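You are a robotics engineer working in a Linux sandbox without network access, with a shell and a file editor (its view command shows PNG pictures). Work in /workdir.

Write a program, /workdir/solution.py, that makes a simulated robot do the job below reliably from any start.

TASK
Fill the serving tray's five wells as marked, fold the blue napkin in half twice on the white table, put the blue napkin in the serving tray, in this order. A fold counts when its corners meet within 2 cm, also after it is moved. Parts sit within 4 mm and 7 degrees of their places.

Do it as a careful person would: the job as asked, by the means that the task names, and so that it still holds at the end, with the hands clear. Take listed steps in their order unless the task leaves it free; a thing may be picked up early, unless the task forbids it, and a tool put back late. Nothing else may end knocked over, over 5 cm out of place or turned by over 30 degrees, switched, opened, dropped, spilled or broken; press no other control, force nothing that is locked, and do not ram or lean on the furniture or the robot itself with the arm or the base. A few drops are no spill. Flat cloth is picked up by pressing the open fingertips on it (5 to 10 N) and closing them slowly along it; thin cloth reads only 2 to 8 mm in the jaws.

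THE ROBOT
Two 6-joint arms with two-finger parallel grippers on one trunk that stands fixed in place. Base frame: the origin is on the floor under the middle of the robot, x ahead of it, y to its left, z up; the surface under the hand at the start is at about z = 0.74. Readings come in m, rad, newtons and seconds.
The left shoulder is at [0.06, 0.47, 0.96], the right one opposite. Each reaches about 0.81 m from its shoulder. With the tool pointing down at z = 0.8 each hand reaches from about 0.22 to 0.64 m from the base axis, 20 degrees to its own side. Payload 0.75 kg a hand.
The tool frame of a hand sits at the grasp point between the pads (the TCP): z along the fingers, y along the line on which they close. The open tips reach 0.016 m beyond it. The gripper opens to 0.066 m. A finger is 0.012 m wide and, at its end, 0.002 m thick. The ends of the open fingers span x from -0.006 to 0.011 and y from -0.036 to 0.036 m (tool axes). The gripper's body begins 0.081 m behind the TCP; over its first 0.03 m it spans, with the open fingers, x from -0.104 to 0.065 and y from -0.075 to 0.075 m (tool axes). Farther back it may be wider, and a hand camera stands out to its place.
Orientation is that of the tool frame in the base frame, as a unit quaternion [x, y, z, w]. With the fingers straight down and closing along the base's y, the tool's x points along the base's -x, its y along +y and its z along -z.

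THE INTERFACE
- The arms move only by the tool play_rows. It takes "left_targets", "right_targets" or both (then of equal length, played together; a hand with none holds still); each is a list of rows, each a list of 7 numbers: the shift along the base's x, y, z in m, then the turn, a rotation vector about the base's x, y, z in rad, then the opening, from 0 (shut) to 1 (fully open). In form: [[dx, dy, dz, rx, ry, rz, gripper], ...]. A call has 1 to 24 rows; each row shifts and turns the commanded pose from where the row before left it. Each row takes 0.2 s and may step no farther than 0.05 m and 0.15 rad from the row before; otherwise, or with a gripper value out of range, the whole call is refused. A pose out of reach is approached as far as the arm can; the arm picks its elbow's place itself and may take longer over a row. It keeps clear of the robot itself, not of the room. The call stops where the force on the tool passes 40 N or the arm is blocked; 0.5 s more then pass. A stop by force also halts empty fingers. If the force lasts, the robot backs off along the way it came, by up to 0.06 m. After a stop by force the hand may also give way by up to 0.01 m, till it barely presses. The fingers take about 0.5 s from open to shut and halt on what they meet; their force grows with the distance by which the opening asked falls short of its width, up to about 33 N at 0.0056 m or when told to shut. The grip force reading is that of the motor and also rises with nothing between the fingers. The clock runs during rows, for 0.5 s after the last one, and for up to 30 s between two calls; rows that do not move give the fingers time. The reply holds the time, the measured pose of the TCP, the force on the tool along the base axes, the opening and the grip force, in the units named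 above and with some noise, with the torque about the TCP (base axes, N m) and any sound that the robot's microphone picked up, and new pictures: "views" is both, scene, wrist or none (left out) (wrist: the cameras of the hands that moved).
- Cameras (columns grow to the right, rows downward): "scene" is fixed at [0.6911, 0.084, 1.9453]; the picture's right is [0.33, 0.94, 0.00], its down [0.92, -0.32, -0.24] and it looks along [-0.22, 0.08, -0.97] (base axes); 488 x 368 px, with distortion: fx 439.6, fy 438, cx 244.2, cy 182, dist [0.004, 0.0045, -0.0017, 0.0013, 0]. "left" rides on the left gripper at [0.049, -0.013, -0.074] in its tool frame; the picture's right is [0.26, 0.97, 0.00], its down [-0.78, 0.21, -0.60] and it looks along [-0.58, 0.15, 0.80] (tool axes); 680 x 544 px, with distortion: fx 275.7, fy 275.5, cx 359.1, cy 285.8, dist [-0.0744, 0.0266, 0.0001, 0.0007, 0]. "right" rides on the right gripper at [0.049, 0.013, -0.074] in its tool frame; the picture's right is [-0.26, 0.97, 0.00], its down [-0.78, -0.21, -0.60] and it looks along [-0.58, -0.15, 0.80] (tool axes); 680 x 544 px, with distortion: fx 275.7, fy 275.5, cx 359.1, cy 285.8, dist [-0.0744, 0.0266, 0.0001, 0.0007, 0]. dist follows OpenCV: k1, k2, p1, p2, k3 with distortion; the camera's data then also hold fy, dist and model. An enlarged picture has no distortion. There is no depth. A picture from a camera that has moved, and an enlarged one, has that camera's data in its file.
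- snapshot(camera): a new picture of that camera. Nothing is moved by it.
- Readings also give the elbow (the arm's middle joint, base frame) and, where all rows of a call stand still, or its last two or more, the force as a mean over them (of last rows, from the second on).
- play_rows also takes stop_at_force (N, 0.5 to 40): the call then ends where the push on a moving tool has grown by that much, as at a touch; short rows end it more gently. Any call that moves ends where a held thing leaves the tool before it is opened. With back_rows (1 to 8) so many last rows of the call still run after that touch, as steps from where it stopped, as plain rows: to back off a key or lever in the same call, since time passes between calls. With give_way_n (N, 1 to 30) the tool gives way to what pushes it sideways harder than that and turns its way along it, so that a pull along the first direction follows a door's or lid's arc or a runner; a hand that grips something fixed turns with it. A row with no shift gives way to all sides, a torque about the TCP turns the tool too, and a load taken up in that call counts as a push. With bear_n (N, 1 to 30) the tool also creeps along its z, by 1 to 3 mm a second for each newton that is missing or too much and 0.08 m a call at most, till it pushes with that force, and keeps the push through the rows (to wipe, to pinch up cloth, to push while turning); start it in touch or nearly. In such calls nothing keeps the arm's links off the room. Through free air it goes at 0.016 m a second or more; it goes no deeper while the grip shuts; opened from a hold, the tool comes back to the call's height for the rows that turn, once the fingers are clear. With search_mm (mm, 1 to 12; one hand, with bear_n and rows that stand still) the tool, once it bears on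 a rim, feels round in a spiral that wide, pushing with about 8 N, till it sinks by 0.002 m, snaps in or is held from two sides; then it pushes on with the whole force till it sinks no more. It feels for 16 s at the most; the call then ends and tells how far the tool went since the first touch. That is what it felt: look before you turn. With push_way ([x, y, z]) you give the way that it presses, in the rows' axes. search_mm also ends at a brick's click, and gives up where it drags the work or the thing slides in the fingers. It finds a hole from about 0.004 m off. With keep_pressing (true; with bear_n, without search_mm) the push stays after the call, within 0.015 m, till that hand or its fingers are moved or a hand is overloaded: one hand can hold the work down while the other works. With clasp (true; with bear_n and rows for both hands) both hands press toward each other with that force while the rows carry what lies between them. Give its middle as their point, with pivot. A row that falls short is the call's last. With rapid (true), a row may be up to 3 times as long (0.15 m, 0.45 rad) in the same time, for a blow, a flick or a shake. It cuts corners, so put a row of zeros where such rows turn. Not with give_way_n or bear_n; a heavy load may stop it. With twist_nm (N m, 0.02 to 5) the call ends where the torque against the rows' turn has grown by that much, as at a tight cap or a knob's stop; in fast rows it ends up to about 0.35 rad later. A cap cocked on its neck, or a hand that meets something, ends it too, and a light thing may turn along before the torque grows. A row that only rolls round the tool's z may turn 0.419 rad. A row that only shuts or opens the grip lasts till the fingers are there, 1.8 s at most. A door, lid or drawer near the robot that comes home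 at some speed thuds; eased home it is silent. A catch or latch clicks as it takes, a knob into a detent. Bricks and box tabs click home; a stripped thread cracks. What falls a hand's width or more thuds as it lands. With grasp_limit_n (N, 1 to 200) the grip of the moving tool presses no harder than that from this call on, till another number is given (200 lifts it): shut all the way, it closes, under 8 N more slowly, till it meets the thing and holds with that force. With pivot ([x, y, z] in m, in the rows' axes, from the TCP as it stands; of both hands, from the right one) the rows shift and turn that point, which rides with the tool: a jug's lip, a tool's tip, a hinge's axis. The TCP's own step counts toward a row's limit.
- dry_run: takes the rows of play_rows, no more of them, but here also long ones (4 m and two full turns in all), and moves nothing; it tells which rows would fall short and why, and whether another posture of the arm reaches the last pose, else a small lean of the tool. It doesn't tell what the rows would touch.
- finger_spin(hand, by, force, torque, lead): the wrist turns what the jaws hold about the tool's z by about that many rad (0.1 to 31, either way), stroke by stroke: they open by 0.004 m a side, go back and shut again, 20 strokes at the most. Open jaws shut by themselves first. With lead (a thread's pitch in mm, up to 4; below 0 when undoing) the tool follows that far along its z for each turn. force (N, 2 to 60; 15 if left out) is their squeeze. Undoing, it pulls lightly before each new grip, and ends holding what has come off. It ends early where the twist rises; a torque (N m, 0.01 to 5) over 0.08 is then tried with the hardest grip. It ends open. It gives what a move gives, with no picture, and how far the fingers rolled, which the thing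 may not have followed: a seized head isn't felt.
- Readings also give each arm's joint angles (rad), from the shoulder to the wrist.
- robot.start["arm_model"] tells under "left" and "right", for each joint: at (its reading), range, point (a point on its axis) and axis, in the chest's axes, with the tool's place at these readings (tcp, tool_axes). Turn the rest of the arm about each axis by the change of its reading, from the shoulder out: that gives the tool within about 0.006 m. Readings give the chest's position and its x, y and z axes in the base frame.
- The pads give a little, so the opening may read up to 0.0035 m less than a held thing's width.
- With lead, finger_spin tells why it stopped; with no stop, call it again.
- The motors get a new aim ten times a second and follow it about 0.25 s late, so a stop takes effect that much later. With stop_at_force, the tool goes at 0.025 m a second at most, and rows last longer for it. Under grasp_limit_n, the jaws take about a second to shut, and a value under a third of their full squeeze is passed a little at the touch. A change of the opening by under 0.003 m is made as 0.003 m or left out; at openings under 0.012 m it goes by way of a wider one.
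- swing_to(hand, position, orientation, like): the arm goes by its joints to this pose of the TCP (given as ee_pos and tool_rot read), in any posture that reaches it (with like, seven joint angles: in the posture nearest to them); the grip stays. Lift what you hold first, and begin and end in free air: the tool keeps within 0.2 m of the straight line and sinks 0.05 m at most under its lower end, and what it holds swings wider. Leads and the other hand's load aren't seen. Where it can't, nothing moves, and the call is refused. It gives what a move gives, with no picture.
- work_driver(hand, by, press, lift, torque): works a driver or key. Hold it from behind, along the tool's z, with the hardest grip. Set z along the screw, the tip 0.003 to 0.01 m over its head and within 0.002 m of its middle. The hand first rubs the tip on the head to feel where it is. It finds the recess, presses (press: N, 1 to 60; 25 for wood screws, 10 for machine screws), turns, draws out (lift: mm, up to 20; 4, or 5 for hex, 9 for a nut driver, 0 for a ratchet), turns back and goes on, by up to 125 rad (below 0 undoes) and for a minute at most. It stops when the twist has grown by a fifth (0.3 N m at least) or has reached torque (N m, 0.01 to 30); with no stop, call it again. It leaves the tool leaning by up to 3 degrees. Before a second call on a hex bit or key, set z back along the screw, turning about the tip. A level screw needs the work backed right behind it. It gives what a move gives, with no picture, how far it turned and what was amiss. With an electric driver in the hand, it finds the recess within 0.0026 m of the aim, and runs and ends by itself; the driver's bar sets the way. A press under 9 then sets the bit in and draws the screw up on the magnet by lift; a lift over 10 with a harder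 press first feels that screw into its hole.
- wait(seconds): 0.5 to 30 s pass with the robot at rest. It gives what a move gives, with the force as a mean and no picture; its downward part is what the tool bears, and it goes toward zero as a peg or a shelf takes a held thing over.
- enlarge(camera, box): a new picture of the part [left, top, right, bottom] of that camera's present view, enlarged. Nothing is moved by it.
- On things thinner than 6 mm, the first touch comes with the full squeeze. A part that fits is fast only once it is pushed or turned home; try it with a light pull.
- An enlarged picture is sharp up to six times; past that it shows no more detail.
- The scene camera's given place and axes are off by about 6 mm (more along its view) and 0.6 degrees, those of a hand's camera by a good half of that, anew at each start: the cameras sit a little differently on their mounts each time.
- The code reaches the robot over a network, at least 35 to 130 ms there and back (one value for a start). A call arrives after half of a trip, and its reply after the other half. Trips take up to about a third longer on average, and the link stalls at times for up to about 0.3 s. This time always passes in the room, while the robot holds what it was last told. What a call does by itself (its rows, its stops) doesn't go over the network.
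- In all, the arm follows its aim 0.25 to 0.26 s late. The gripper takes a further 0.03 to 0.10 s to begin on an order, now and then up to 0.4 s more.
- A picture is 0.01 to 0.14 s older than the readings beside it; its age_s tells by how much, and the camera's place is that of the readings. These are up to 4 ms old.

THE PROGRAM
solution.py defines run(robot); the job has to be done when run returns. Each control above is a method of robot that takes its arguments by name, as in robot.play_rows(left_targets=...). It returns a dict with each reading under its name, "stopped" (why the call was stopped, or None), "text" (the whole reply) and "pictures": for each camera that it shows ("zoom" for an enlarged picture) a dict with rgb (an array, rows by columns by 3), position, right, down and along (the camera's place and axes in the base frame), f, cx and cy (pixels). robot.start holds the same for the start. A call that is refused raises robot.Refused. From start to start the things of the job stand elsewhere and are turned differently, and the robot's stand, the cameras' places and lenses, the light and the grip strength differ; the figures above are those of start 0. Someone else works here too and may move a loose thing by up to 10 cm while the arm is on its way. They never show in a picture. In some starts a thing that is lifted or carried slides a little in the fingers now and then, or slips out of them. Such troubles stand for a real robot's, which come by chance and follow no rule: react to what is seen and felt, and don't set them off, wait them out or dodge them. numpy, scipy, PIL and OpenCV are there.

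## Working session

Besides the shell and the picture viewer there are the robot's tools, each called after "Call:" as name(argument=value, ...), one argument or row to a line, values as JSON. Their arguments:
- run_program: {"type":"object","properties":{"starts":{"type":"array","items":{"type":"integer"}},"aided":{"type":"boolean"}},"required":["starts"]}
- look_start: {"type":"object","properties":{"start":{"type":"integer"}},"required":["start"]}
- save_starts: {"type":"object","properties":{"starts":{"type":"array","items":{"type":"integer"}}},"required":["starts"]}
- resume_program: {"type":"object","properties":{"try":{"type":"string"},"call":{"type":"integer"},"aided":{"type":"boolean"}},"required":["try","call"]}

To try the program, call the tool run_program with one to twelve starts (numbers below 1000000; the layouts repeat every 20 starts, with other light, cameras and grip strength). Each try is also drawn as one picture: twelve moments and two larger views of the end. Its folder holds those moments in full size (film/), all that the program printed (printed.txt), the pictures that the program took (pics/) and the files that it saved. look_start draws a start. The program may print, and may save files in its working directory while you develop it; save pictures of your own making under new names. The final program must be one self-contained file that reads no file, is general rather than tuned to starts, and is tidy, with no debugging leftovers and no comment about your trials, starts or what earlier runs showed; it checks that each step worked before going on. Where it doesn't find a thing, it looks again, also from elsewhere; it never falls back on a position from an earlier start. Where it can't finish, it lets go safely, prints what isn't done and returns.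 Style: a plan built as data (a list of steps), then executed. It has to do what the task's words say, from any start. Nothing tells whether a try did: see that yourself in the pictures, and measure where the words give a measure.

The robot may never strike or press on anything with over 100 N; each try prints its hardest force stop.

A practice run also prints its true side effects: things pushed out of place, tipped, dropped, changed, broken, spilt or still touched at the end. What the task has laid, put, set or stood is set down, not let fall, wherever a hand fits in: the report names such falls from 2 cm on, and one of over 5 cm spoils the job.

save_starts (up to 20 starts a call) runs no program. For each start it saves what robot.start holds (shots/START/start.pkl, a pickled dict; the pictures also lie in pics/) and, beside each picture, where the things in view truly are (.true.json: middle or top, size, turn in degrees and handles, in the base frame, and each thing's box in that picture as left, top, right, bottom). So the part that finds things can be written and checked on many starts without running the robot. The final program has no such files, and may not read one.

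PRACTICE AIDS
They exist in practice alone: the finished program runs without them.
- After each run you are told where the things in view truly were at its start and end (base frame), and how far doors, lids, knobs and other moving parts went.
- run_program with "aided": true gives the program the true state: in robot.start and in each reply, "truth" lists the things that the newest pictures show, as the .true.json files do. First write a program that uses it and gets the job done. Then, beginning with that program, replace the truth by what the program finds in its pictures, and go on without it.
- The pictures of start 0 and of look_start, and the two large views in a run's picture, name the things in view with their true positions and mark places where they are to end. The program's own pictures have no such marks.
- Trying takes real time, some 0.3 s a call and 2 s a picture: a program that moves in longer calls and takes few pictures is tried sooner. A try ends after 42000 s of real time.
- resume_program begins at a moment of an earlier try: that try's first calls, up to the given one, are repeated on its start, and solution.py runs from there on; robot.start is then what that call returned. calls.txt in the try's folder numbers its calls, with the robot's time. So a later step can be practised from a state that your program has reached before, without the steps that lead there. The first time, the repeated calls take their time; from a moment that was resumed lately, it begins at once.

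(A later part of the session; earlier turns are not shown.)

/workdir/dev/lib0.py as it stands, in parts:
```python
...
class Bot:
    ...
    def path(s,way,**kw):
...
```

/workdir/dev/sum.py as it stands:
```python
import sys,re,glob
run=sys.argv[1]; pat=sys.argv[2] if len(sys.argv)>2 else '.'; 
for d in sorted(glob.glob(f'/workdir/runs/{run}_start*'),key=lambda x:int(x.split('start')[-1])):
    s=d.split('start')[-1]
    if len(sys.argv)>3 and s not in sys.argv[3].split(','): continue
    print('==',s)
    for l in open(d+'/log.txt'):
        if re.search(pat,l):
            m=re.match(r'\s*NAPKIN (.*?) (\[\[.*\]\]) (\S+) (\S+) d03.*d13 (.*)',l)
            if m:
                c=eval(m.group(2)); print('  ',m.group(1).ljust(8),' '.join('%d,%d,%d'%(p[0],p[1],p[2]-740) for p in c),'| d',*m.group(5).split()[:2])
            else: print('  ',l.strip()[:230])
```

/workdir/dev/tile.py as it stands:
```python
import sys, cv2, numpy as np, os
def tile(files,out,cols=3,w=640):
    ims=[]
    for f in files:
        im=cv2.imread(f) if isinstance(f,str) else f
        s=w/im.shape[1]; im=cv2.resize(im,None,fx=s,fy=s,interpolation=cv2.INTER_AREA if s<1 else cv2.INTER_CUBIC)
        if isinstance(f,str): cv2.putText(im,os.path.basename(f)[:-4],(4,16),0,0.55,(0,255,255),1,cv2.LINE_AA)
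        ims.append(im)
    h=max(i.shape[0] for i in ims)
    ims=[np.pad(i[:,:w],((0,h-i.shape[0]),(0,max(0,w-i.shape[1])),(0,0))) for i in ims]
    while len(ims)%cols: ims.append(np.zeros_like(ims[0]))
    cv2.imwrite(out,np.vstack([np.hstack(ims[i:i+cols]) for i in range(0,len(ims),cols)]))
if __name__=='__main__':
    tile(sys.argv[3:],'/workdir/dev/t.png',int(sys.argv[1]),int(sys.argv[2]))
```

```bash
cd /workdir && python3 dev/sum.py 023 'SPREAD|HELD|TROUBLE|CRASH|AT (down|in|turned|slid|round|shut)|ear |stopped in' | cut -c1-175
```

```text
== 0
   SPREAD fold1 367 [[183, 6, 1], [-182, 3, 1], [-184, 1, 1], [182, -9, 2]]
   AT down tip off [-4.5 -1.4  4.4] corners [[201, 362, 1], [198, -3, 1], [196, -5, 1], [186, 360, 2]] top 0.756 w 54.0
   AT in tip off [-3.9  2.5  4.6] corners [[169, 350, 1], [166, -15, 1], [164, -17, 1], [154, 348, 2]] top 0.756 w 54.0
   AT turned tip off [-4.3  0.7  7.8] corners [[140, 354, 1], [148, -7, 1], [146, -9, 1], [125, 352, 2]] top 0.766 w 54.3
   AT slid tip off [-3.7  1.3  7.9] corners [[45, 352, 1], [59, -10, 1], [58, -11, 1], [31, 349, 2]] top 0.762 w 54.3
   AT round tip off [-3.4  0.9  7. ] corners [[45, 352, 1], [59, -9, 1], [58, -11, 1], [30, 350, 2]] top 0.758 w 54.3
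   AT shut tip off [1.7 0.  4.3] corners [[43, 353, 1], [55, -11, 1], [55, -12, 3], [29, 350, 2]] top 0.764 w 1.9
   HELD [[-38, -23, 35], [-49, 11, 24]] w 1.9
   SPREAD fold1 367 [[183, 19, 1], [-180, -11, 1], [-182, -12, 1], [180, 4, 2]]
   AT down tip off [-3.6 -1.8  4.2] corners [[195, 354, 1], [165, -9, 1], [163, -11, 1], [180, 351, 2]] top 0.77 w 55.1
   AT in tip off [-1.7 -3.2  4.5] corners [[156, 346, 1], [128, -18, 1], [126, -20, 1], [142, 343, 2]] top 0.769 w 55.1
   AT turned tip off [-3.3  4.   7.6] corners [[136, 339, 1], [111, -25, 1], [108, -27, 1], [121, 336, 2]] top 0.769 w 55.9
   AT slid tip off [-2.8  4.1  5.6] corners [[63, 341, 1], [65, -21, 1], [63, -22, 1], [49, 337, 2]] top 0.781 w 55.9
   AT round tip off [-2.6  3.7  5.4] corners [[62, 341, 1], [67, -20, 1], [65, -22, 1], [49, 337, 2]] top 0.772 w 55.9
   AT shut tip off [-4.4  2.3 -0.4] corners [[67, 339, 1], [61, -24, 1], [63, -25, 2], [53, 335, 2]] top 0.77 w 6.5
   HELD [[-45, -12, 48], [-48, -11, 44]] w 6.5
   TROUBLE a pose is out of the arm's reach
== 1
   SPREAD fold1 374 [[187, -1, 1], [-178, 0, 1], [-187, 1, 1], [179, 0, 2]]
   AT down tip off [-5.4 -1.8  4.8] corners [[193, 361, 1], [195, -4, 1], [196, -13, 1], [194, 353, 2]] top 0.754 w 54.0
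   AT in tip off [0.1 1.2 6. ] corners [[157, 349, 1], [159, -15, 1], [159, -24, 1], [158, 341, 2]] top 0.758 w 54.6
   AT turned tip off [-1.7  1.   8.4] corners [[131, 353, 1], [135, -10, 1], [136, -19, 1], [132, 345, 2]] top 0.767 w 54.6
   AT slid tip off [-2.   2.6 10.3] corners [[37, 354, 1], [57, -6, 2], [58, -16, 6], [39, 345, 2]] top 0.763 w 54.6
   AT round tip off [-2.5  2.4  8.7] corners [[37, 354, 1], [57, -7, 2], [58, -16, 4], [39, 346, 2]] top 0.761 w 54.6
   AT shut tip off [ 2.7 -1.9  2.7] corners [[36, 354, 1], [51, -7, 2], [52, -17, 5], [36, 346, 2]] top 0.766 w 2.0
   HELD [[-41, -7, 34], [-47, 20, 16]] w 2.0
   HELD [[-46, 1, 30], [-52, 7, 19]] w 2.0
   HELD [[-33, -34, 24], [-50, 2, 18]] w 2.0
   SPREAD low 49 [[17, -6, 1], [-15, 7, 28], [-10, 5, 41], [9, -6, 2]]
   SPREAD laid 36 [[12, -9, 1], [-13, 11, 15], [-5, 7, 27], [5, -9, 2]]
   SPREAD fold2 32 [[8, -10, 1], [-14, 12, 4], [5, 8, 2], [0, -9, 2]]
   ear [65.  6.] 201.00000000000003 0.9 0.48
   ear shut [-2.3  0.2  7.6] 0.0
   SPREAD ear shut 31 [[8, -10, 1], [-14, 11, 4], [6, 8, 1], [0, -9, 2]]
   ear up 0.0
   ear shut [-0.6  2.1 10.2] 0.0
   SPREAD ear shut 31 [[8, -10, 1], [-14, 11, 4], [6, 8, 1], [0, -9, 2]]
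   ear up 0.0
   TROUBLE ear not caught
   AT down tip off [-4.7 -2.6  1.2] corners [[192, -30, 1], [213, -8, 4], [210, -28, 1], [193, -22, 2]] top 0.777 w 61.6
   AT in tip off [-9.9  6.1  1.4] corners [[166, -47, 1], [188, -24, 4], [184, -45, 1], [167, -39, 2]] top 0.777 w 62.0
   AT turned tip off [-4.1  0.9  2.1] corners [[133, -44, 1], [154, -21, 4], [151, -42, 1], [134, -36, 2]] top 0.777 w 61.6
   AT slid tip off [-4.4  1.4  3.4] corners [[38, -24, 3], [60, -1, 2], [57, -21, 5], [39, -17, 3]] top 0.777 w 62.0
   AT round tip off [-4.6  2.6  3.7] corners [[39, -25, 5], [61, -2, 4], [57, -21, 8], [40, -17, 4]] top 0.777 w 62.0
   AT shut tip off [ 6.8 -1.1  4.5] corners [[33, -25, 10], [56, 0, 7], [54, -17, 17], [34, -15, 11]] top 0.777 w 3.2
   SPREAD shut 34 [[11, -12, 10], [-14, 12, 7], [2, 10, 17], [1, -10, 11]]
   HELD [[34, -15, -16], [53, 9, 12], [54, 12, -8], [36, -2, -9]] w 2.8
   HELD [[31, -21, -18], [57, -8, 5], [57, -5, -15], [38, -2, -11]] w 2.8
   HELD [[33, -20, -18], [59, -1, 6], [57, -6, -14], [40, -2, -10]] w 2.8
   SPREAD laid 39 [[14, -15, 50], [-10, 14, 37], [-3, 9, 56], [-2, -9, 50]]
   SPREAD moved 44 [[14, -14, 1], [-19, 15, 1], [3, 10, 1], [3, -10, 2]]
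== 2
   SPREAD fold1 373 [[187, -1, 1], [-180, 3, 1], [-186, 2, 1], [180, -5, 2]]
   AT down tip off [-5.4 -1.6  4.7] corners [[195, 369, 1], [199, 2, 1], [198, -4, 1], [191, 362, 2]] top 0.756 w 54.2
   AT in tip off [-1.5  1.1  7.5] corners [[160, 358, 1], [164, -9, 1], [164, -15, 1], [156, 352, 2]] top 0.756 w 54.6
   AT turned tip off [-3.1 -0.1  9.1] corners [[132, 363, 1], [155, 4, 1], [154, -2, 1], [127, 357, 2]] top 0.757 w 54.6
   AT slid tip off [-3.4  1.2 10. ] corners [[15, 382, 1], [124, 35, 1], [124, 29, 1], [12, 375, 2]] top 0.771 w 54.6
   AT round tip off [-4.1  1.2  9.8] corners [[16, 382, 1], [125, 35, 1], [126, 29, 1], [13, 375, 2]] top 0.77 w 54.6
   AT shut tip off [ 1.  -1.  -0.1] corners [[14, 383, 1], [125, 37, 1], [126, 30, 1], [12, 376, 2]] top 0.765 w 1.8
   HELD [[-64, 44, 121], [-69, 42, 118]] w 1.8
   SPREAD fold1 373 [[187, 1, 1], [-181, 0, 1], [-186, 3, 2], [180, -3, 2]]
   AT down tip off [-6.1 -3.4  4.2] corners [[196, 361, 1], [195, -6, 1], [198, -12, 2], [192, 355, 2]] top 0.755 w 53.6
   AT in tip off [ 0.7 -0.2  4.5] corners [[153, 348, 1], [152, -19, 1], [155, -25, 2], [149, 342, 2]] top 0.758 w 53.9
   AT turned tip off [0.3 6.1 9. ] corners [[131, 347, 1], [131, -20, 1], [135, -25, 2], [126, 341, 2]] top 0.768 w 53.9
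   AT slid tip off [-0.3 -0.3  6.6] corners [[38, 352, 1], [53, -11, 1], [55, -16, 2], [34, 345, 2]] top 0.763 w 53.9
   AT round tip off [0.3 6.6 6.3] corners [[37, 346, 1], [53, -18, 1], [55, -23, 3], [33, 339, 2]] top 0.762 w 53.9
   AT shut tip off [0.4 1.2 3. ] corners [[37, 344, 1], [50, -22, 3], [52, -27, 5], [33, 337, 2]] top 0.77 w 2.1
   HELD [[-41, 20, 19], [-41, 32, 11]] w 2.1
   HELD [[-52, -9, 19], [-60, -1, 14]] w 2.1
   HELD [[-19, -49, 6], [-47, -33, 5]] w 1.8
   SPREAD low 62 [[20, -4, 1], [-23, 6, 45], [-10, 5, 49], [13, -8, 2]]
   SPREAD laid 50 [[15, -9, 1], [-21, 14, 28], [-1, 8, 26], [8, -13, 2]]
   SPREAD fold2 29 [[7, -8, 1], [-13, 14, 3], [6, 6, 1], [0, -12, 2]]
   ear [64.  4.] 195.00000000000003 0.82 0.52
   ear shut [ 0.6  0.7 15.6] 1.8
   SPREAD ear shut 28 [[6, -7, 1], [-13, 13, 3], [6, 5, 1], [0, -11, 2]]
   ear up 1.8
   ear arc [ 53.5 112. ] [163.6 132.5]
   ear laid [-6.9  3.5 15. ]
   SPREAD ear laid 21 [[5, 0, 1], [-10, 7, 3], [8, -3, 3], [-2, -4, 2]]
   SPREAD square 22 [[5, 0, 1], [-11, 8, 3], [8, -3, 3], [-2, -4, 2]]
   TROUBLE a pose is out of the arm's reach
== 3
   SPREAD fold1 363 [[199, -3, 1], [-164, 1, 1], [-164, 0, 2], [129, 3, 1]]
   AT down tip off [-4.9 -3.   3.2] corners [[192, 359, 1], [196, -3, 1], [195, -3, 2], [198, 290, 1]] top 0.774 w 55.0
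   AT in tip off [-0.6  0.3  6.1] corners [[157, 348, 1], [162, -15, 1], [160, -15, 2], [163, 279, 1]] top 0.774 w 55.4
   AT turned tip off [-3.1  0.8  9.8] corners [[131, 351, 1], [142, -9, 1], [141, -9, 2], [137, 281, 1]] top 0.774 w 55.4
   AT slid tip off [-3.8  2.1  9.1] corners [[42, 343, 1], [53, -17, 1], [52, -17, 2], [48, 273, 1]] top 0.774 w 55.4
   AT shut tip off [ 0.1 -1.5 -3. ] corners [[42, 345, 1], [52, -15, 1], [51, -15, 2], [48, 275, 1]] top 0.774 w 0.0
   HELD [[-42, -13, 44], [-42, -13, 43]] w 0.0
   SPREAD fold1 360 [[198, -2, 1], [-162, 0, 1], [-162, -1, 2], [127, 3, 1]]
   AT down tip off [-4.6 -0.8  3.7] corners [[193, 353, 1], [195, -7, 1], [194, -7, 2], [197, 283, 1]] top 0.774 w 53.8
   AT in tip off [-1.9  2.4  5.9] corners [[153, 340, 1], [155, -20, 1], [154, -20, 2], [158, 270, 1]] top 0.774 w 54.1
   AT turned tip off [-2.8  3.2 10.7] corners [[131, 343, 1], [137, -17, 1], [135, -16, 2], [137, 274, 1]] top 0.773 w 54.3
   AT slid tip off [-3.1  4.8  8.1] corners [[10, 360, 1], [130, 22, 1], [128, 22, 2], [38, 296, 1]] top 0.774 w 54.3
   AT shut tip off [ 0.1 -0.9  1. ] corners [[8, 361, 1], [133, 24, 1], [129, 17, 2], [37, 298, 1]] top 0.773 w 1.6
   HELD [[-79, 41, 111], [-83, 29, 96]] w 1.6
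   TROUBLE no flat grip
== 4
   SPREAD fold1 366 [[182, 12, 1], [-183, 3, 1], [-181, 3, 2], [182, -18, 2]]
   AT down tip off [-2.4 -2.   4.3] corners [[205, 361, 1], [195, -5, 1], [195, -2, 2], [174, 361, 2]] top 0.755 w 54.3
   AT in tip off [ 1.2 -0.5  5.4] corners [[170, 351, 1], [161, -14, 1], [161, -12, 2], [140, 351, 2]] top 0.756 w 54.9
   AT turned tip off [-0.8  2.1 10.7] corners [[145, 350, 1], [138, -13, 1], [138, -11, 2], [114, 350, 2]] top 0.771 w 54.9
   AT slid tip off [-3.1  3.2  8.1] corners [[26, 371, 1], [133, 26, 1], [133, 28, 2], [-2, 362, 2]] top 0.772 w 54.9
   AT shut tip off [ 3.  -0.6  1.3] corners [[22, 373, 1], [134, 29, 1], [133, 31, 2], [-7, 363, 2]] top 0.774 w 2.0
   HELD [[-80, 35, 109], [-78, 35, 108]] w 2.0
   TROUBLE a pose is out of the arm's reach
== 5
   SPREAD fold1 371 [[186, -2, 1], [-180, 4, 1], [-186, 1, 1], [180, -3, 2]]
   AT down tip off [-2.5 -4.1  3. ] corners [[191, 362, 1], [197, -3, 1], [194, -9, 1], [190, 356, 2]] top 0.755 w 54.3
   [23] t=50.7 (489) | r [ 339.2 -210.3  775.2] F[0.1 0.1 2.8] T[-13.  14.   4.] w54.7 stops so far: 1, the hardest at 46 N stopped in row 6 (right hand): the force on the too
   AT in tip off [-32.7 -11.7   3.5] corners [[190, 361, 1], [196, -4, 1], [193, -10, 1], [189, 355, 2]] top 0.755 w 54.7
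   AT turned tip off [-5.  -0.1  7.1] corners [[135, 352, 1], [141, -13, 1], [138, -19, 1], [134, 346, 2]] top 0.765 w 54.7
   AT slid tip off [-3.8  2.6  4.6] corners [[41, 349, 1], [46, -16, 2], [43, -21, 4], [40, 343, 2]] top 0.758 w 54.7
   AT shut tip off [ 1.5 -1.9  5.5] corners [[42, 345, 1], [41, -17, 4], [39, -22, 8], [41, 340, 2]] top 0.765 w 1.9
   HELD [[-45, 3, 13], [-42, 11, 2]] w 1.9
   HELD [[-46, -9, 14], [-47, 3, 4]] w 1.9
   HELD [[-45, -6, 13], [-44, 2, 4]] w 1.9
   SPREAD low 57 [[15, 1, 1], [-12, 2, 46], [-12, -2, 51], [9, -1, 2]]
   SPREAD laid 36 [[9, 0, 1], [-7, 2, 29], [-5, -2, 34], [4, -1, 2]]
   SPREAD fold2 14 [[1, 0, 1], [-4, 5, 4], [7, -4, 4], [-5, -1, 2]]
   ear [64.  2.] 189.00000000000003 0.9 0.52
   ear shut [-3.9  2.5  9.8] 0.0
   SPREAD ear shut 14 [[1, 0, 1], [-4, 5, 4], [8, -3, 4], [-5, -1, 2]]
   ear up 0.0
   ear shut [-2.1  2.1  9.1] 0.0
   SPREAD ear shut 14 [[1, 0, 1], [-4, 5, 4], [8, -3, 4], [-5, -1, 2]]
   ear up 0.0
   TROUBLE ear not caught
   AT down tip off [-2.8  1.5  3.6] corners [[191, -23, 1], [196, -18, 4], [188, -30, 4], [190, -18, 2]] top 0.774 w 61.9
   AT in tip off [-8.7  5.   3.8] corners [[166, -35, 1], [171, -30, 4], [163, -42, 4], [164, -29, 2]] top 0.774 w 62.3
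   AT turned tip off [-0.7 -0.3  3.4] corners [[131, -32, 1], [135, -27, 4], [127, -39, 4], [129, -27, 2]] top 0.774 w 61.9
   AT slid tip off [-2.9  0.3  4.7] corners [[48, -18, 1], [54, -12, 5], [46, -24, 8], [47, -12, 3]] top 0.774 w 62.3
   AT round tip off [-2.1  0.1  4.9] corners [[48, -18, 1], [53, -12, 6], [46, -23, 9], [46, -12, 3]] top 0.774 w 62.3
   AT shut tip off [ 5.2 -0.8  5.4] corners [[43, -18, 3], [49, -11, 6], [43, -21, 11], [40, -14, 3]] top 0.774 w 2.7
   SPREAD shut 13 [[2, 0, 3], [-5, 5, 6], [5, -1, 11], [-2, -4, 3]]
   HELD [[49, -7, 4], [51, -4, 11], [50, -4, -4], [45, -6, 7]] w 2.7
   HELD [[47, -14, 1], [49, -11, 10], [49, -6, -4], [42, -14, 6]] w 2.7
   HELD [[47, -7, 4], [49, -1, 8], [48, -2, -6], [43, -6, 5]] w 2.7
   SPREAD laid 17 [[4, -1, 17], [-6, 6, 15], [0, -1, 30], [2, -4, 14]]
   SPREAD moved 23 [[8, -3, 1], [-13, 7, 2], [6, -1, 3], [0, -3, 2]]
== 8
   SPREAD fold1 367 [[183, -1, 1], [-179, 5, 1], [-184, 1, 1], [179, -5, 2]]
   AT down tip off [-5.3 -2.2  3. ] corners [[192, 363, 1], [198, 1, 1], [195, -4, 1], [188, 359, 2]] top 0.755 w 54.3
   AT in tip off [-6.8  3.1  3.4] corners [[163, 350, 1], [168, -12, 1], [166, -17, 1], [159, 346, 2]] top 0.755 w 54.8
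   AT turned tip off [-5.1  0.6  5. ] corners [[133, 354, 1], [139, -9, 1], [137, -13, 1], [129, 350, 2]] top 0.764 w 55.4
   AT slid tip off [-2.9  2.   9. ] corners [[41, 350, 1], [47, -10, 3], [44, -15, 6], [37, 346, 2]] top 0.76 w 55.4
   AT round tip off [-4.2  2.9  9.9] corners [[42, 349, 1], [49, -12, 4], [45, -16, 7], [38, 345, 2]] top 0.758 w 55.4
   AT shut tip off [-0.3 -0.9 -2.4] corners [[44, 347, 1], [46, -15, 4], [45, -17, 7], [39, 344, 2]] top 0.758 w 2.2
   HELD [[-45, 12, 11], [-41, 17, 0]] w 1.9
   HELD [[-52, 3, 11], [-51, 6, 4]] w 1.9
   HELD [[-50, -17, 10], [-49, -9, 4]] w 1.9
   SPREAD low 49 [[15, -3, 1], [-14, 7, 34], [-13, 2, 41], [11, -7, 2]]
   SPREAD laid 31 [[7, -3, 1], [-5, 7, 23], [-5, 2, 30], [3, -7, 2]]
   SPREAD fold2 18 [[0, -2, 1], [-5, 8, 4], [10, 1, 6], [-5, -6, 2]]
   ear [62.  2.] 189.00000000000003 0.85 0.5
   ear shut [-2.3 -1.9  6.4] 0.0
   SPREAD ear shut 18 [[-1, -2, 1], [-5, 8, 3], [11, 1, 4], [-5, -6, 2]]
   ear up 0.0
   ear shut [0. 2. 7.] 0.0
   SPREAD ear shut 18 [[0, -2, 1], [-5, 8, 3], [11, 1, 4], [-5, -6, 2]]
   ear up 0.0
   TROUBLE ear not caught
   AT down tip off [-5.3 -0.3  3.2] corners [[190, -22, 1], [200, -18, 3], [194, -34, 4], [186, -18, 2]] top 0.775 w 61.8
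   AT in tip off [-0. -2.  3.] corners [[154, -29, 1], [164, -25, 3], [157, -41, 4], [150, -25, 2]] top 0.775 w 62.4
   AT turned tip off [-3.9 -3.3  6.9] corners [[130, -29, 1], [140, -25, 3], [134, -41, 4], [126, -25, 2]] top 0.775 w 62.4
   AT slid tip off [-2.9  0.1 10.3] corners [[68, 4, 1], [77, 10, 3], [72, -7, 4], [63, 7, 2]] top 0.775 w 62.4
   AT round tip off [-3.3  1.1 10.4] corners [[69, 3, 1], [78, 9, 3], [74, -8, 4], [64, 6, 2]] top 0.775 w 62.4
   AT shut tip off [ 1.5  0.7 -0.7] corners [[67, 1, 1], [74, 5, 4], [71, -10, 7], [62, 4, 2]] top 0.775 w 2.2
   SPREAD shut 17 [[-1, -2, 1], [-5, 5, 4], [10, 3, 7], [-4, -7, 2]]
   HELD [[53, -5, 61], [63, 14, 33], [64, 14, 16], [47, -4, 60]] w 2.2
   SPREAD again 101 [[-37, 22, 1], [27, -15, 20], [51, -24, 7], [-41, 17, 2]]
   AT down tip off [-2.1 -0.4  2.9] corners [[192, -20, 1], [154, -84, 20], [145, -108, 7], [187, -16, 2]] top 0.778 w 60.5
   AT in tip off [-14.8  10.9   2.7] corners [[168, -41, 1], [130, -105, 20], [121, -129, 7], [163, -37, 2]] top 0.778 w 60.5
   AT turned tip off [-1.6 -1.8  5.1] corners [[133, -21, 1], [95, -86, 19], [86, -109, 6], [128, -17, 2]] top 0.778 w 63.2
   AT slid tip off [-4.   1.5  6.2] corners [[56, 65, 1], [21, 1, 18], [16, -16, 17], [50, 69, 2]] top 0.778 w 63.2
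   AT round tip off [-8.2  5.2  7.8] corners [[60, 62, 1], [22, -4, 18], [9, -14, 28], [55, 66, 2]] top 0.778 w 63.2
   AT shut tip off [-0.7  6.9  1.3] corners [[60, 55, 1], [25, -10, 17], [10, -15, 23], [55, 59, 2]] top 0.779 w 1.6
   SPREAD shut 90 [[-33, 23, 1], [32, -13, 17], [37, -28, 23], [-37, 18, 2]]
   HELD [[5, 6, 86], [13, 16, 0], [10, -1, -21], [0, 7, 85]] w 1.6
   SPREAD again 96 [[-30, 21, 1], [18, -9, 29], [47, -29, 16], [-35, 17, 2]]
   TROUBLE no flat grip on four
== 9
   SPREAD fold1 370 [[185, -6, 1], [-178, 2, 1], [-185, 1, 1], [178, 3, 1]]
   AT down tip off [-4.2 -1.8  3.9] corners [[185, 358, 1], [192, -5, 1], [191, -12, 1], [194, 351, 1]] top 0.755 w 54.2
   AT in tip off [-0.6  0.6  6.6] corners [[150, 347, 1], [159, -15, 1], [159, -22, 1], [159, 340, 1]] top 0.756 w 54.9
   AT turned tip off [-5.2 -0.7  6.9] corners [[122, 356, 1], [159, 0, 1], [159, -7, 1], [131, 349, 1]] top 0.756 w 54.9
   AT slid tip off [-3.3  2.1 12.7] corners [[4, 374, 1], [148, 46, 1], [150, 40, 1], [14, 371, 1]] top 0.76 w 54.9
   AT round tip off [-4.   2.2 11.5] corners [[3, 375, 1], [151, 48, 1], [154, 42, 1], [13, 372, 1]] top 0.759 w 54.9
   AT shut tip off [-0.8 -0.3 -3. ] corners [[2, 376, 1], [152, 47, 1], [154, 41, 1], [13, 373, 1]] top 0.757 w 0.0
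   HELD [[-80, 53, 132], [-86, 51, 130]] w 0.0
   SPREAD fold1 367 [[184, 0, 1], [-177, -4, 1], [-183, -4, 1], [176, 8, 1]]
   AT down tip off [-4.5 -4.   3.3] corners [[189, 351, 1], [185, -9, 1], [185, -15, 1], [197, 344, 1]] top 0.755 w 53.9
   AT in tip off [-1.2 -0.6  3.6] corners [[146, 343, 1], [158, -14, 1], [159, -21, 1], [156, 336, 1]] top 0.757 w 54.9
   AT turned tip off [-1.6  4.4 11.3] corners [[121, 351, 1], [156, -3, 1], [157, -10, 1], [130, 345, 1]] top 0.763 w 54.9
   AT slid tip off [-1.3 -1.5  9.2] corners [[11, 375, 1], [148, 43, 1], [150, 37, 1], [21, 371, 1]] top 0.761 w 54.9
   AT round tip off [-2.1  4.4  8. ] corners [[12, 369, 1], [147, 37, 1], [149, 30, 1], [22, 365, 1]] top 0.76 w 54.9
   AT shut tip off [-0.6  0.8 -1.4] corners [[10, 368, 1], [148, 35, 1], [151, 29, 1], [21, 366, 1]] top 0.76 w 1.9
   HELD [[-25, 71, 144], [-32, 71, 143]] w 1.9
   TROUBLE no flat grip
== 10
   SPREAD fold1 376 [[187, -4, 1], [-178, 2, 1], [-188, 2, 1], [179, 0, 2]]
   AT down tip off [-6.3 -1.4  4.8] corners [[193, 369, 1], [199, 4, 1], [199, -6, 1], [197, 361, 2]] top 0.755 w 54.4
   AT in tip off [-1.9  0.1  6.4] corners [[158, 360, 1], [163, -5, 1], [163, -15, 1], [162, 351, 2]] top 0.756 w 54.7
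   AT turned tip off [-3.8 -0.2  9. ] corners [[130, 363, 1], [144, 1, 1], [144, -9, 1], [135, 354, 2]] top 0.767 w 54.7
   AT slid tip off [-2.7  3.5 12.9] corners [[33, 359, 1], [62, 1, 1], [64, -8, 2], [38, 350, 2]] top 0.763 w 54.7
   AT round tip off [-2.6  3.1 12.7] corners [[32, 359, 1], [62, 0, 1], [63, -9, 2], [37, 351, 2]] top 0.757 w 54.7
   AT shut tip off [-0.8  0.4 -0.5] corners [[33, 359, 1], [58, -7, 1], [62, -11, 2], [38, 350, 2]] top 0.759 w 1.7
   HELD [[-40, -20, 41], [-43, -21, 33]] w 1.7
   SPREAD fold1 374 [[188, 6, 1], [-179, -9, 1], [-186, -9, 1], [178, 11, 2]]
   AT down tip off [-5.6 -1.1  4.1] corners [[190, 359, 1], [175, -8, 1], [175, -15, 1], [195, 349, 2]] top 0.763 w 55.1
   [41] t=88.1 (919) | r [ 367.6 -316.4  776.8] F[1.3 0.4 2.1] T[-4. 11.  2.] w55.8 stops so far: 1, the hardest at 43 N stopped in row 6 (right hand): the force on the tool p
   AT in tip off [-40.1  -9.9   4.8] corners [[188, 357, 1], [173, -9, 1], [173, -16, 1], [193, 348, 2]] top 0.763 w 55.8
   [42] t=89.5 (925) | r [ 370.1 -316.6  776.5] F[ 1.3 -0.8  3.3] T[ 0. 17.  1.] w55.8 stops so far: 2, the hardest at 67 N stopped in row 4 (right hand): the force on the too
   AT turned tip off [-59.9  -8.5   4.6] corners [[186, 358, 1], [171, -9, 1], [171, -16, 1], [191, 348, 2]] top 0.763 w 55.8
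   AT slid tip off [-6.6  4.1  8.2] corners [[38, 356, 1], [80, -5, 1], [80, -12, 2], [44, 348, 2]] top 0.779 w 55.8
   AT round tip off [-6.8  3.2  8.3] corners [[37, 357, 1], [80, -4, 1], [82, -11, 2], [44, 349, 2]] top 0.779 w 55.8
   AT shut tip off [-2.6  9.3  3.5] corners [[40, 347, 1], [85, -13, 1], [79, -24, 1], [49, 337, 1]] top 0.773 w 1.7
   HELD [[-60, 10, 78], [-52, -12, 50]] w 1.7
   TROUBLE no flat grip
== 11
   SPREAD fold1 369 [[185, -9, 1], [-174, 8, 1], [-184, 7, 1], [174, -6, 2]]
   AT down tip off [-3.9  0.8  1.7] corners [[177, 358, 1], [194, -1, 1], [193, -11, 1], [179, 347, 2]] top 0.763 w 55.0
   AT in tip off [-5.2  5.6  1.7] corners [[147, 345, 1], [165, -14, 1], [164, -24, 1], [150, 334, 2]] top 0.763 w 54.8
   AT turned tip off [-2.8  1.8  5.7] corners [[117, 351, 1], [134, -8, 1], [134, -18, 1], [120, 340, 2]] top 0.764 w 55.4
   AT slid tip off [-3.8  2.4  6.5] corners [[29, 346, 1], [47, -11, 3], [45, -22, 7], [32, 335, 2]] top 0.763 w 55.4
   AT round tip off [-3.5  2.6  6. ] corners [[29, 346, 1], [47, -11, 4], [44, -22, 8], [32, 335, 2]] top 0.763 w 55.4
   AT shut tip off [-0.3  1.7  2. ] corners [[30, 343, 1], [47, -14, 5], [45, -23, 15], [33, 331, 2]] top 0.765 w 2.2
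   HELD [[-40, 20, 3], [-44, 19, -8]] w 2.0
   HELD [[-50, 1, 4], [-51, 3, -9]] w 2.0
   HELD [[-50, -7, 3], [-49, 1, -8]] w 2.0
   SPREAD low 56 [[17, 2, 1], [-20, 3, 44], [-2, -9, 50], [5, 4, 2]]
   SPREAD laid 32 [[9, 2, 1], [-7, 1, 22], [2, -7, 31], [-3, 5, 2]]
   SPREAD fold2 31 [[2, 3, 1], [-8, 2, 7], [15, -12, 5], [-10, 6, 2]]
   ear [62. 10.] 195.00000000000003 0.84 0.45
   ear shut [-0.7  5.9  9.6] 1.8
   SPREAD ear shut 31 [[1, 4, 1], [-8, 2, 7], [16, -11, 4], [-10, 6, 2]]
   ear up 1.8
   ear arc [30.  87.4] [164.4 145.2]
   ear laid [-0.5 -0.7 14.4]
   SPREAD ear laid 31 [[1, 5, 1], [-8, 3, 2], [17, -12, 1], [-10, 4, 2]]
   SPREAD square 31 [[2, 5, 1], [-8, 4, 3], [16, -14, 1], [-9, 4, 2]]
   AT down tip off [-2.9  2.   3.8] corners [[188, -19, 1], [187, -10, 3], [170, -35, 1], [187, -9, 2]] top 0.784 w 62.7
   AT in tip off [-15.8   5.8   3.9] corners [[170, -31, 1], [169, -22, 3], [152, -47, 1], [169, -21, 2]] top 0.784 w 62.9
   AT turned tip off [-1.6 -1.2  3.7] corners [[129, -22, 1], [128, -13, 3], [112, -38, 1], [128, -12, 2]] top 0.784 w 63.1
   AT slid tip off [-4.  -0.6  8.9] corners [[53, -6, 1], [53, 3, 3], [36, -21, 10], [52, 4, 2]] top 0.784 w 63.1
   AT round tip off [-3.6 -0.7  8.2] corners [[53, -6, 1], [53, 3, 3], [36, -21, 10], [52, 4, 2]] top 0.784 w 63.1
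   AT shut tip off [ 4.3 -1.1  3.9] corners [[49, -4, 1], [48, 4, 4], [31, -18, 17], [47, 5, 2]] top 0.784 w 1.5
   SPREAD shut 32 [[1, 5, 1], [-7, 4, 4], [15, -12, 17], [-8, 4, 2]]
   HELD [[44, -18, 39], [40, 6, 28], [35, 3, -5], [38, -14, 46]] w 1.5
   SPREAD again 84 [[-25, 7, 1], [18, 3, 1], [42, -18, 23], [-35, 8, 2]]
   AT down tip off [-1.7  2.4  3.3] corners [[183, 34, 1], [182, -10, 1], [163, -35, 23], [183, 44, 2]] top 0.771 w 62.5
   AT in tip off [-20.1   9.5   3.3] corners [[164, 17, 1], [164, -27, 1], [145, -52, 23], [164, 27, 2]] top 0.772 w 62.5
   AT turned tip off [-8.9  4.9  2.6] corners [[131, 33, 1], [131, -11, 1], [113, -39, 20], [131, 43, 2]] top 0.768 w 62.7
   AT slid tip off [-4.5 -0.6  4.3] corners [[51, 42, 1], [54, -1, 1], [38, -28, 22], [51, 52, 2]] top 0.768 w 62.9
   AT round tip off [-4.7 -1.8  3.3] corners [[52, 43, 1], [54, 0, 1], [37, -30, 17], [51, 53, 2]] top 0.768 w 62.9
   AT shut tip off [3.6 0.3 4.2] corners [[48, 40, 1], [49, -5, 1], [33, -32, 18], [47, 51, 2]] top 0.767 w 1.8
   SPREAD shut 86 [[-27, 4, 1], [19, 5, 1], [46, -12, 18], [-38, 3, 2]]
   HELD [[23, -8, 68], [47, -7, 21], [41, -7, -19], [18, -3, 75]] w 1.5
   SPREAD again 117 [[-41, 12, 1], [32, -1, 1], [61, -23, 2], [-51, 12, 2]]
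   TROUBLE no flat grip on four
== 15
   SPREAD fold1 371 [[185, -9, 1], [-175, 6, 1], [-186, 4, 1], [176, -1, 1]]
   AT down tip off [-5.4 -1.7  4.1] corners [[182, 366, 1], [198, 5, 1], [195, -6, 1], [190, 356, 1]] top 0.755 w 54.5
   AT in tip off [-2.5 -0.6  6. ] corners [[149, 356, 1], [165, -4, 1], [163, -14, 1], [156, 347, 1]] top 0.755 w 55.2
   AT turned tip off [-5.5  0.5  8.9] corners [[124, 357, 1], [145, 1, 1], [143, -10, 1], [132, 347, 1]] top 0.766 w 55.2
   AT slid tip off [-2.8  1.  12.6] corners [[13, 364, 1], [100, 19, 1], [101, 9, 1], [22, 357, 1]] top 0.781 w 55.2
   AT round tip off [-4.4  0.8 10.9] corners [[15, 364, 1], [103, 20, 1], [103, 9, 1], [23, 357, 1]] top 0.782 w 55.2
   AT shut tip off [ 1.3 -0.3 -0.6] corners [[9, 365, 1], [103, 17, 1], [107, 8, 1], [18, 358, 1]] top 0.77 w 2.2
   HELD [[-64, 20, 89], [-74, 18, 87]] w 2.1
   SPREAD fold1 371 [[186, -2, 1], [-176, -9, 1], [-185, 5, 1], [176, 6, 1]]
   AT down tip off [-3.8 -1.1  4. ] corners [[174, 350, 1], [167, -12, 1], [181, -20, 1], [182, 341, 1]] top 0.757 w 54.3
   AT in tip off [-1.5 -3.9  4.4] corners [[135, 343, 1], [130, -19, 1], [143, -26, 1], [143, 334, 1]] top 0.765 w 54.7
   AT turned tip off [-1.8  5.  11.8] corners [[114, 339, 1], [112, -23, 1], [125, -31, 1], [121, 329, 1]] top 0.776 w 55.0
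   AT slid tip off [-1.8  0.   9.3] corners [[21, 355, 1], [86, 5, 1], [102, 1, 1], [30, 347, 1]] top 0.781 w 55.0
   AT round tip off [-1.9  4.3  9.2] corners [[21, 351, 1], [86, 2, 1], [102, -3, 1], [30, 343, 1]] top 0.779 w 55.0
   AT shut tip off [-1.1  1.2 -1.1] corners [[21, 351, 1], [87, -1, 1], [102, -7, 1], [30, 342, 1]] top 0.773 w 2.0
   HELD [[-42, 14, 79], [-55, 7, 71]] w 1.8
   TROUBLE no flat grip
== 19
   SPREAD fold1 366 [[183, -6, 1], [-178, 4, 1], [-183, 4, 1], [177, -2, 1]]
   AT down tip off [-2.2 -0.6  4.2] corners [[187, 362, 1], [197, 1, 1], [197, -4, 1], [191, 356, 1]] top 0.755 w 54.6
   AT in tip off [1.8 3.  6.1] corners [[152, 350, 1], [163, -9, 1], [163, -15, 1], [156, 344, 1]] top 0.756 w 55.4
   AT turned tip off [-3.5  3.9 10. ] corners [[126, 356, 1], [161, 5, 1], [162, -1, 1], [130, 350, 1]] top 0.762 w 55.4
   AT slid tip off [-1.9  5.8 13.8] corners [[16, 366, 1], [118, 26, 1], [120, 21, 1], [21, 362, 1]] top 0.764 w 55.4
   AT round tip off [-2.9  6.  13.3] corners [[16, 366, 1], [120, 26, 1], [122, 21, 1], [21, 362, 1]] top 0.765 w 55.4
   AT shut tip off [-0.8  1.9 -2.7] corners [[16, 365, 1], [121, 23, 1], [123, 18, 1], [21, 360, 1]] top 0.765 w 0.0
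   HELD [[-70, 27, 100], [-75, 26, 99]] w 0.0
   SPREAD fold1 362 [[181, -5, 1], [-175, 3, 1], [-181, 4, 1], [175, -2, 1]]
   AT down tip off [-1.1  2.2  3.4] corners [[185, 354, 1], [192, -3, 1], [194, -8, 1], [188, 348, 1]] top 0.754 w 53.4
   AT in tip off [2.5 1.  4.1] corners [[144, 345, 1], [152, -11, 1], [154, -17, 1], [148, 339, 1]] top 0.766 w 54.2
   AT turned tip off [ 0.8  6.7 11.3] corners [[122, 344, 1], [138, -12, 1], [138, -18, 1], [127, 338, 1]] top 0.789 w 54.2
   AT slid tip off [-0.4  4.1  9.4] corners [[5, 360, 1], [131, 27, 1], [134, 22, 1], [11, 356, 1]] top 0.773 w 54.2
   AT round tip off [-1.6  7.7  7.8] corners [[6, 356, 1], [133, 25, 1], [136, 20, 1], [12, 353, 1]] top 0.774 w 54.2
   AT shut tip off [-0.8  3.5  0.4] corners [[5, 353, 1], [133, 17, 1], [136, 12, 1], [11, 349, 1]] top 0.768 w 1.6
   HELD [[-53, 46, 118], [-58, 47, 118]] w 1.6
   TROUBLE no flat grip
```

```bash
cd /workdir && ls runs/023_start2/pics | grep -v json | sed -n '14,34p' | tr '\n' ' '; grep -n "^\[2[0-9]\]" runs/023_start2/log.txt | cut -c1-120; python3 - <<'E'
import sys,glob,cv2,numpy as np; sys.path.insert(0,'dev')
from tile import tile
ims=[]
for s in (2,9,19,8):
    fs=sorted(glob.glob(f'runs/023_start{s}/pics/*_right.png'))
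    z=sorted(glob.glob(f'runs/023_start{s}/pics/*_zoom.png'))[1]; n=int(z.split('/')[-1][:3])
    fs=[f for f in fs if int(f.split('/')[-1][:3])>n][3:7]
    for f in fs:
        im=cv2.imread(f)[120:460,130:560]; im=cv2.LUT(im,((np.arange(256)/255)**0.7*255).astype('uint8')); cv2.putText(im,f's{s} '+f.split('/')[-1][:3],(4,20),0,0.6,(0,255,255),2); ims.append(im)
tile(ims,'dev/t.png',4,480)
E
```

```text
011_right.png 011_scene.png 013_left.png 013_right.png 013_scene.png 015_left.png 015_right.png 018_zoom.png 022_right.png 023_right.png 024_right.png 025_right.png 027_right.png 028_right.png 030_right.png 031_right.png 032_right.png 034_right.png 035_right.png 039_right.png 040_right.png 41:[20] t=45.2 (466) | r [ 336.  -246.4  778.9] F[-3.2 -1.3  5.4] T[-20.   7.  -1.] w54.6 
43:[21] t=47.3 (474) | r [ 336.4 -246.7  776.2] F[-5.2 -3.3  6.7] T[ 11. -10.   2.] w54.2 
45:[22] t=50.3 (507) | r [ 371.1 -235.8  779. ] F[-3.1 -2.8  5.3] T[14. -6. -9.] w54.6 
47:[23] t=53.3 (568) | r [ 397.8 -236.5  780.7] F[-3.4 -0.6  0.5] T[-4. -9. -3.] w54.6 
49:[24] t=56.6 (612) | r [ 489.6 -231.9  781.5] F[-5.8 -2.5  4.3] T[  2. -14.  11.] w54.6 
52:[25] t=57.9 (629) | r [ 489.5 -231.1  781.3] F[-6.9 -2.3  4.4] T[-18.  -4.  -4.] w54.6 
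54:[26] t=59.9 (662) | r [ 482.8 -242.5  761.2] F[ 0.9 -0.4  0.4] T[-6. 10. -7.] w1.8 
57:[27] t=61.1 (688) | r [ 485.3 -246.   791.8] F[ 6.6  1.7 -6.3] T[10. -3.  8.] w1.8 
59:[28] t=63.6 (739) | r [ 483.7 -252.4  842.7] F[ 0.1 -0.5 -5.7] T[ 10. -10.  -7.] w1.8 
61:[29] t=66.7 (800) | r [ 486.8 -271.4  794.2] F[ 0.6 -0.5  2.9] T[-4. 17.  4.] w1.8 right hand out of reach, approache
```

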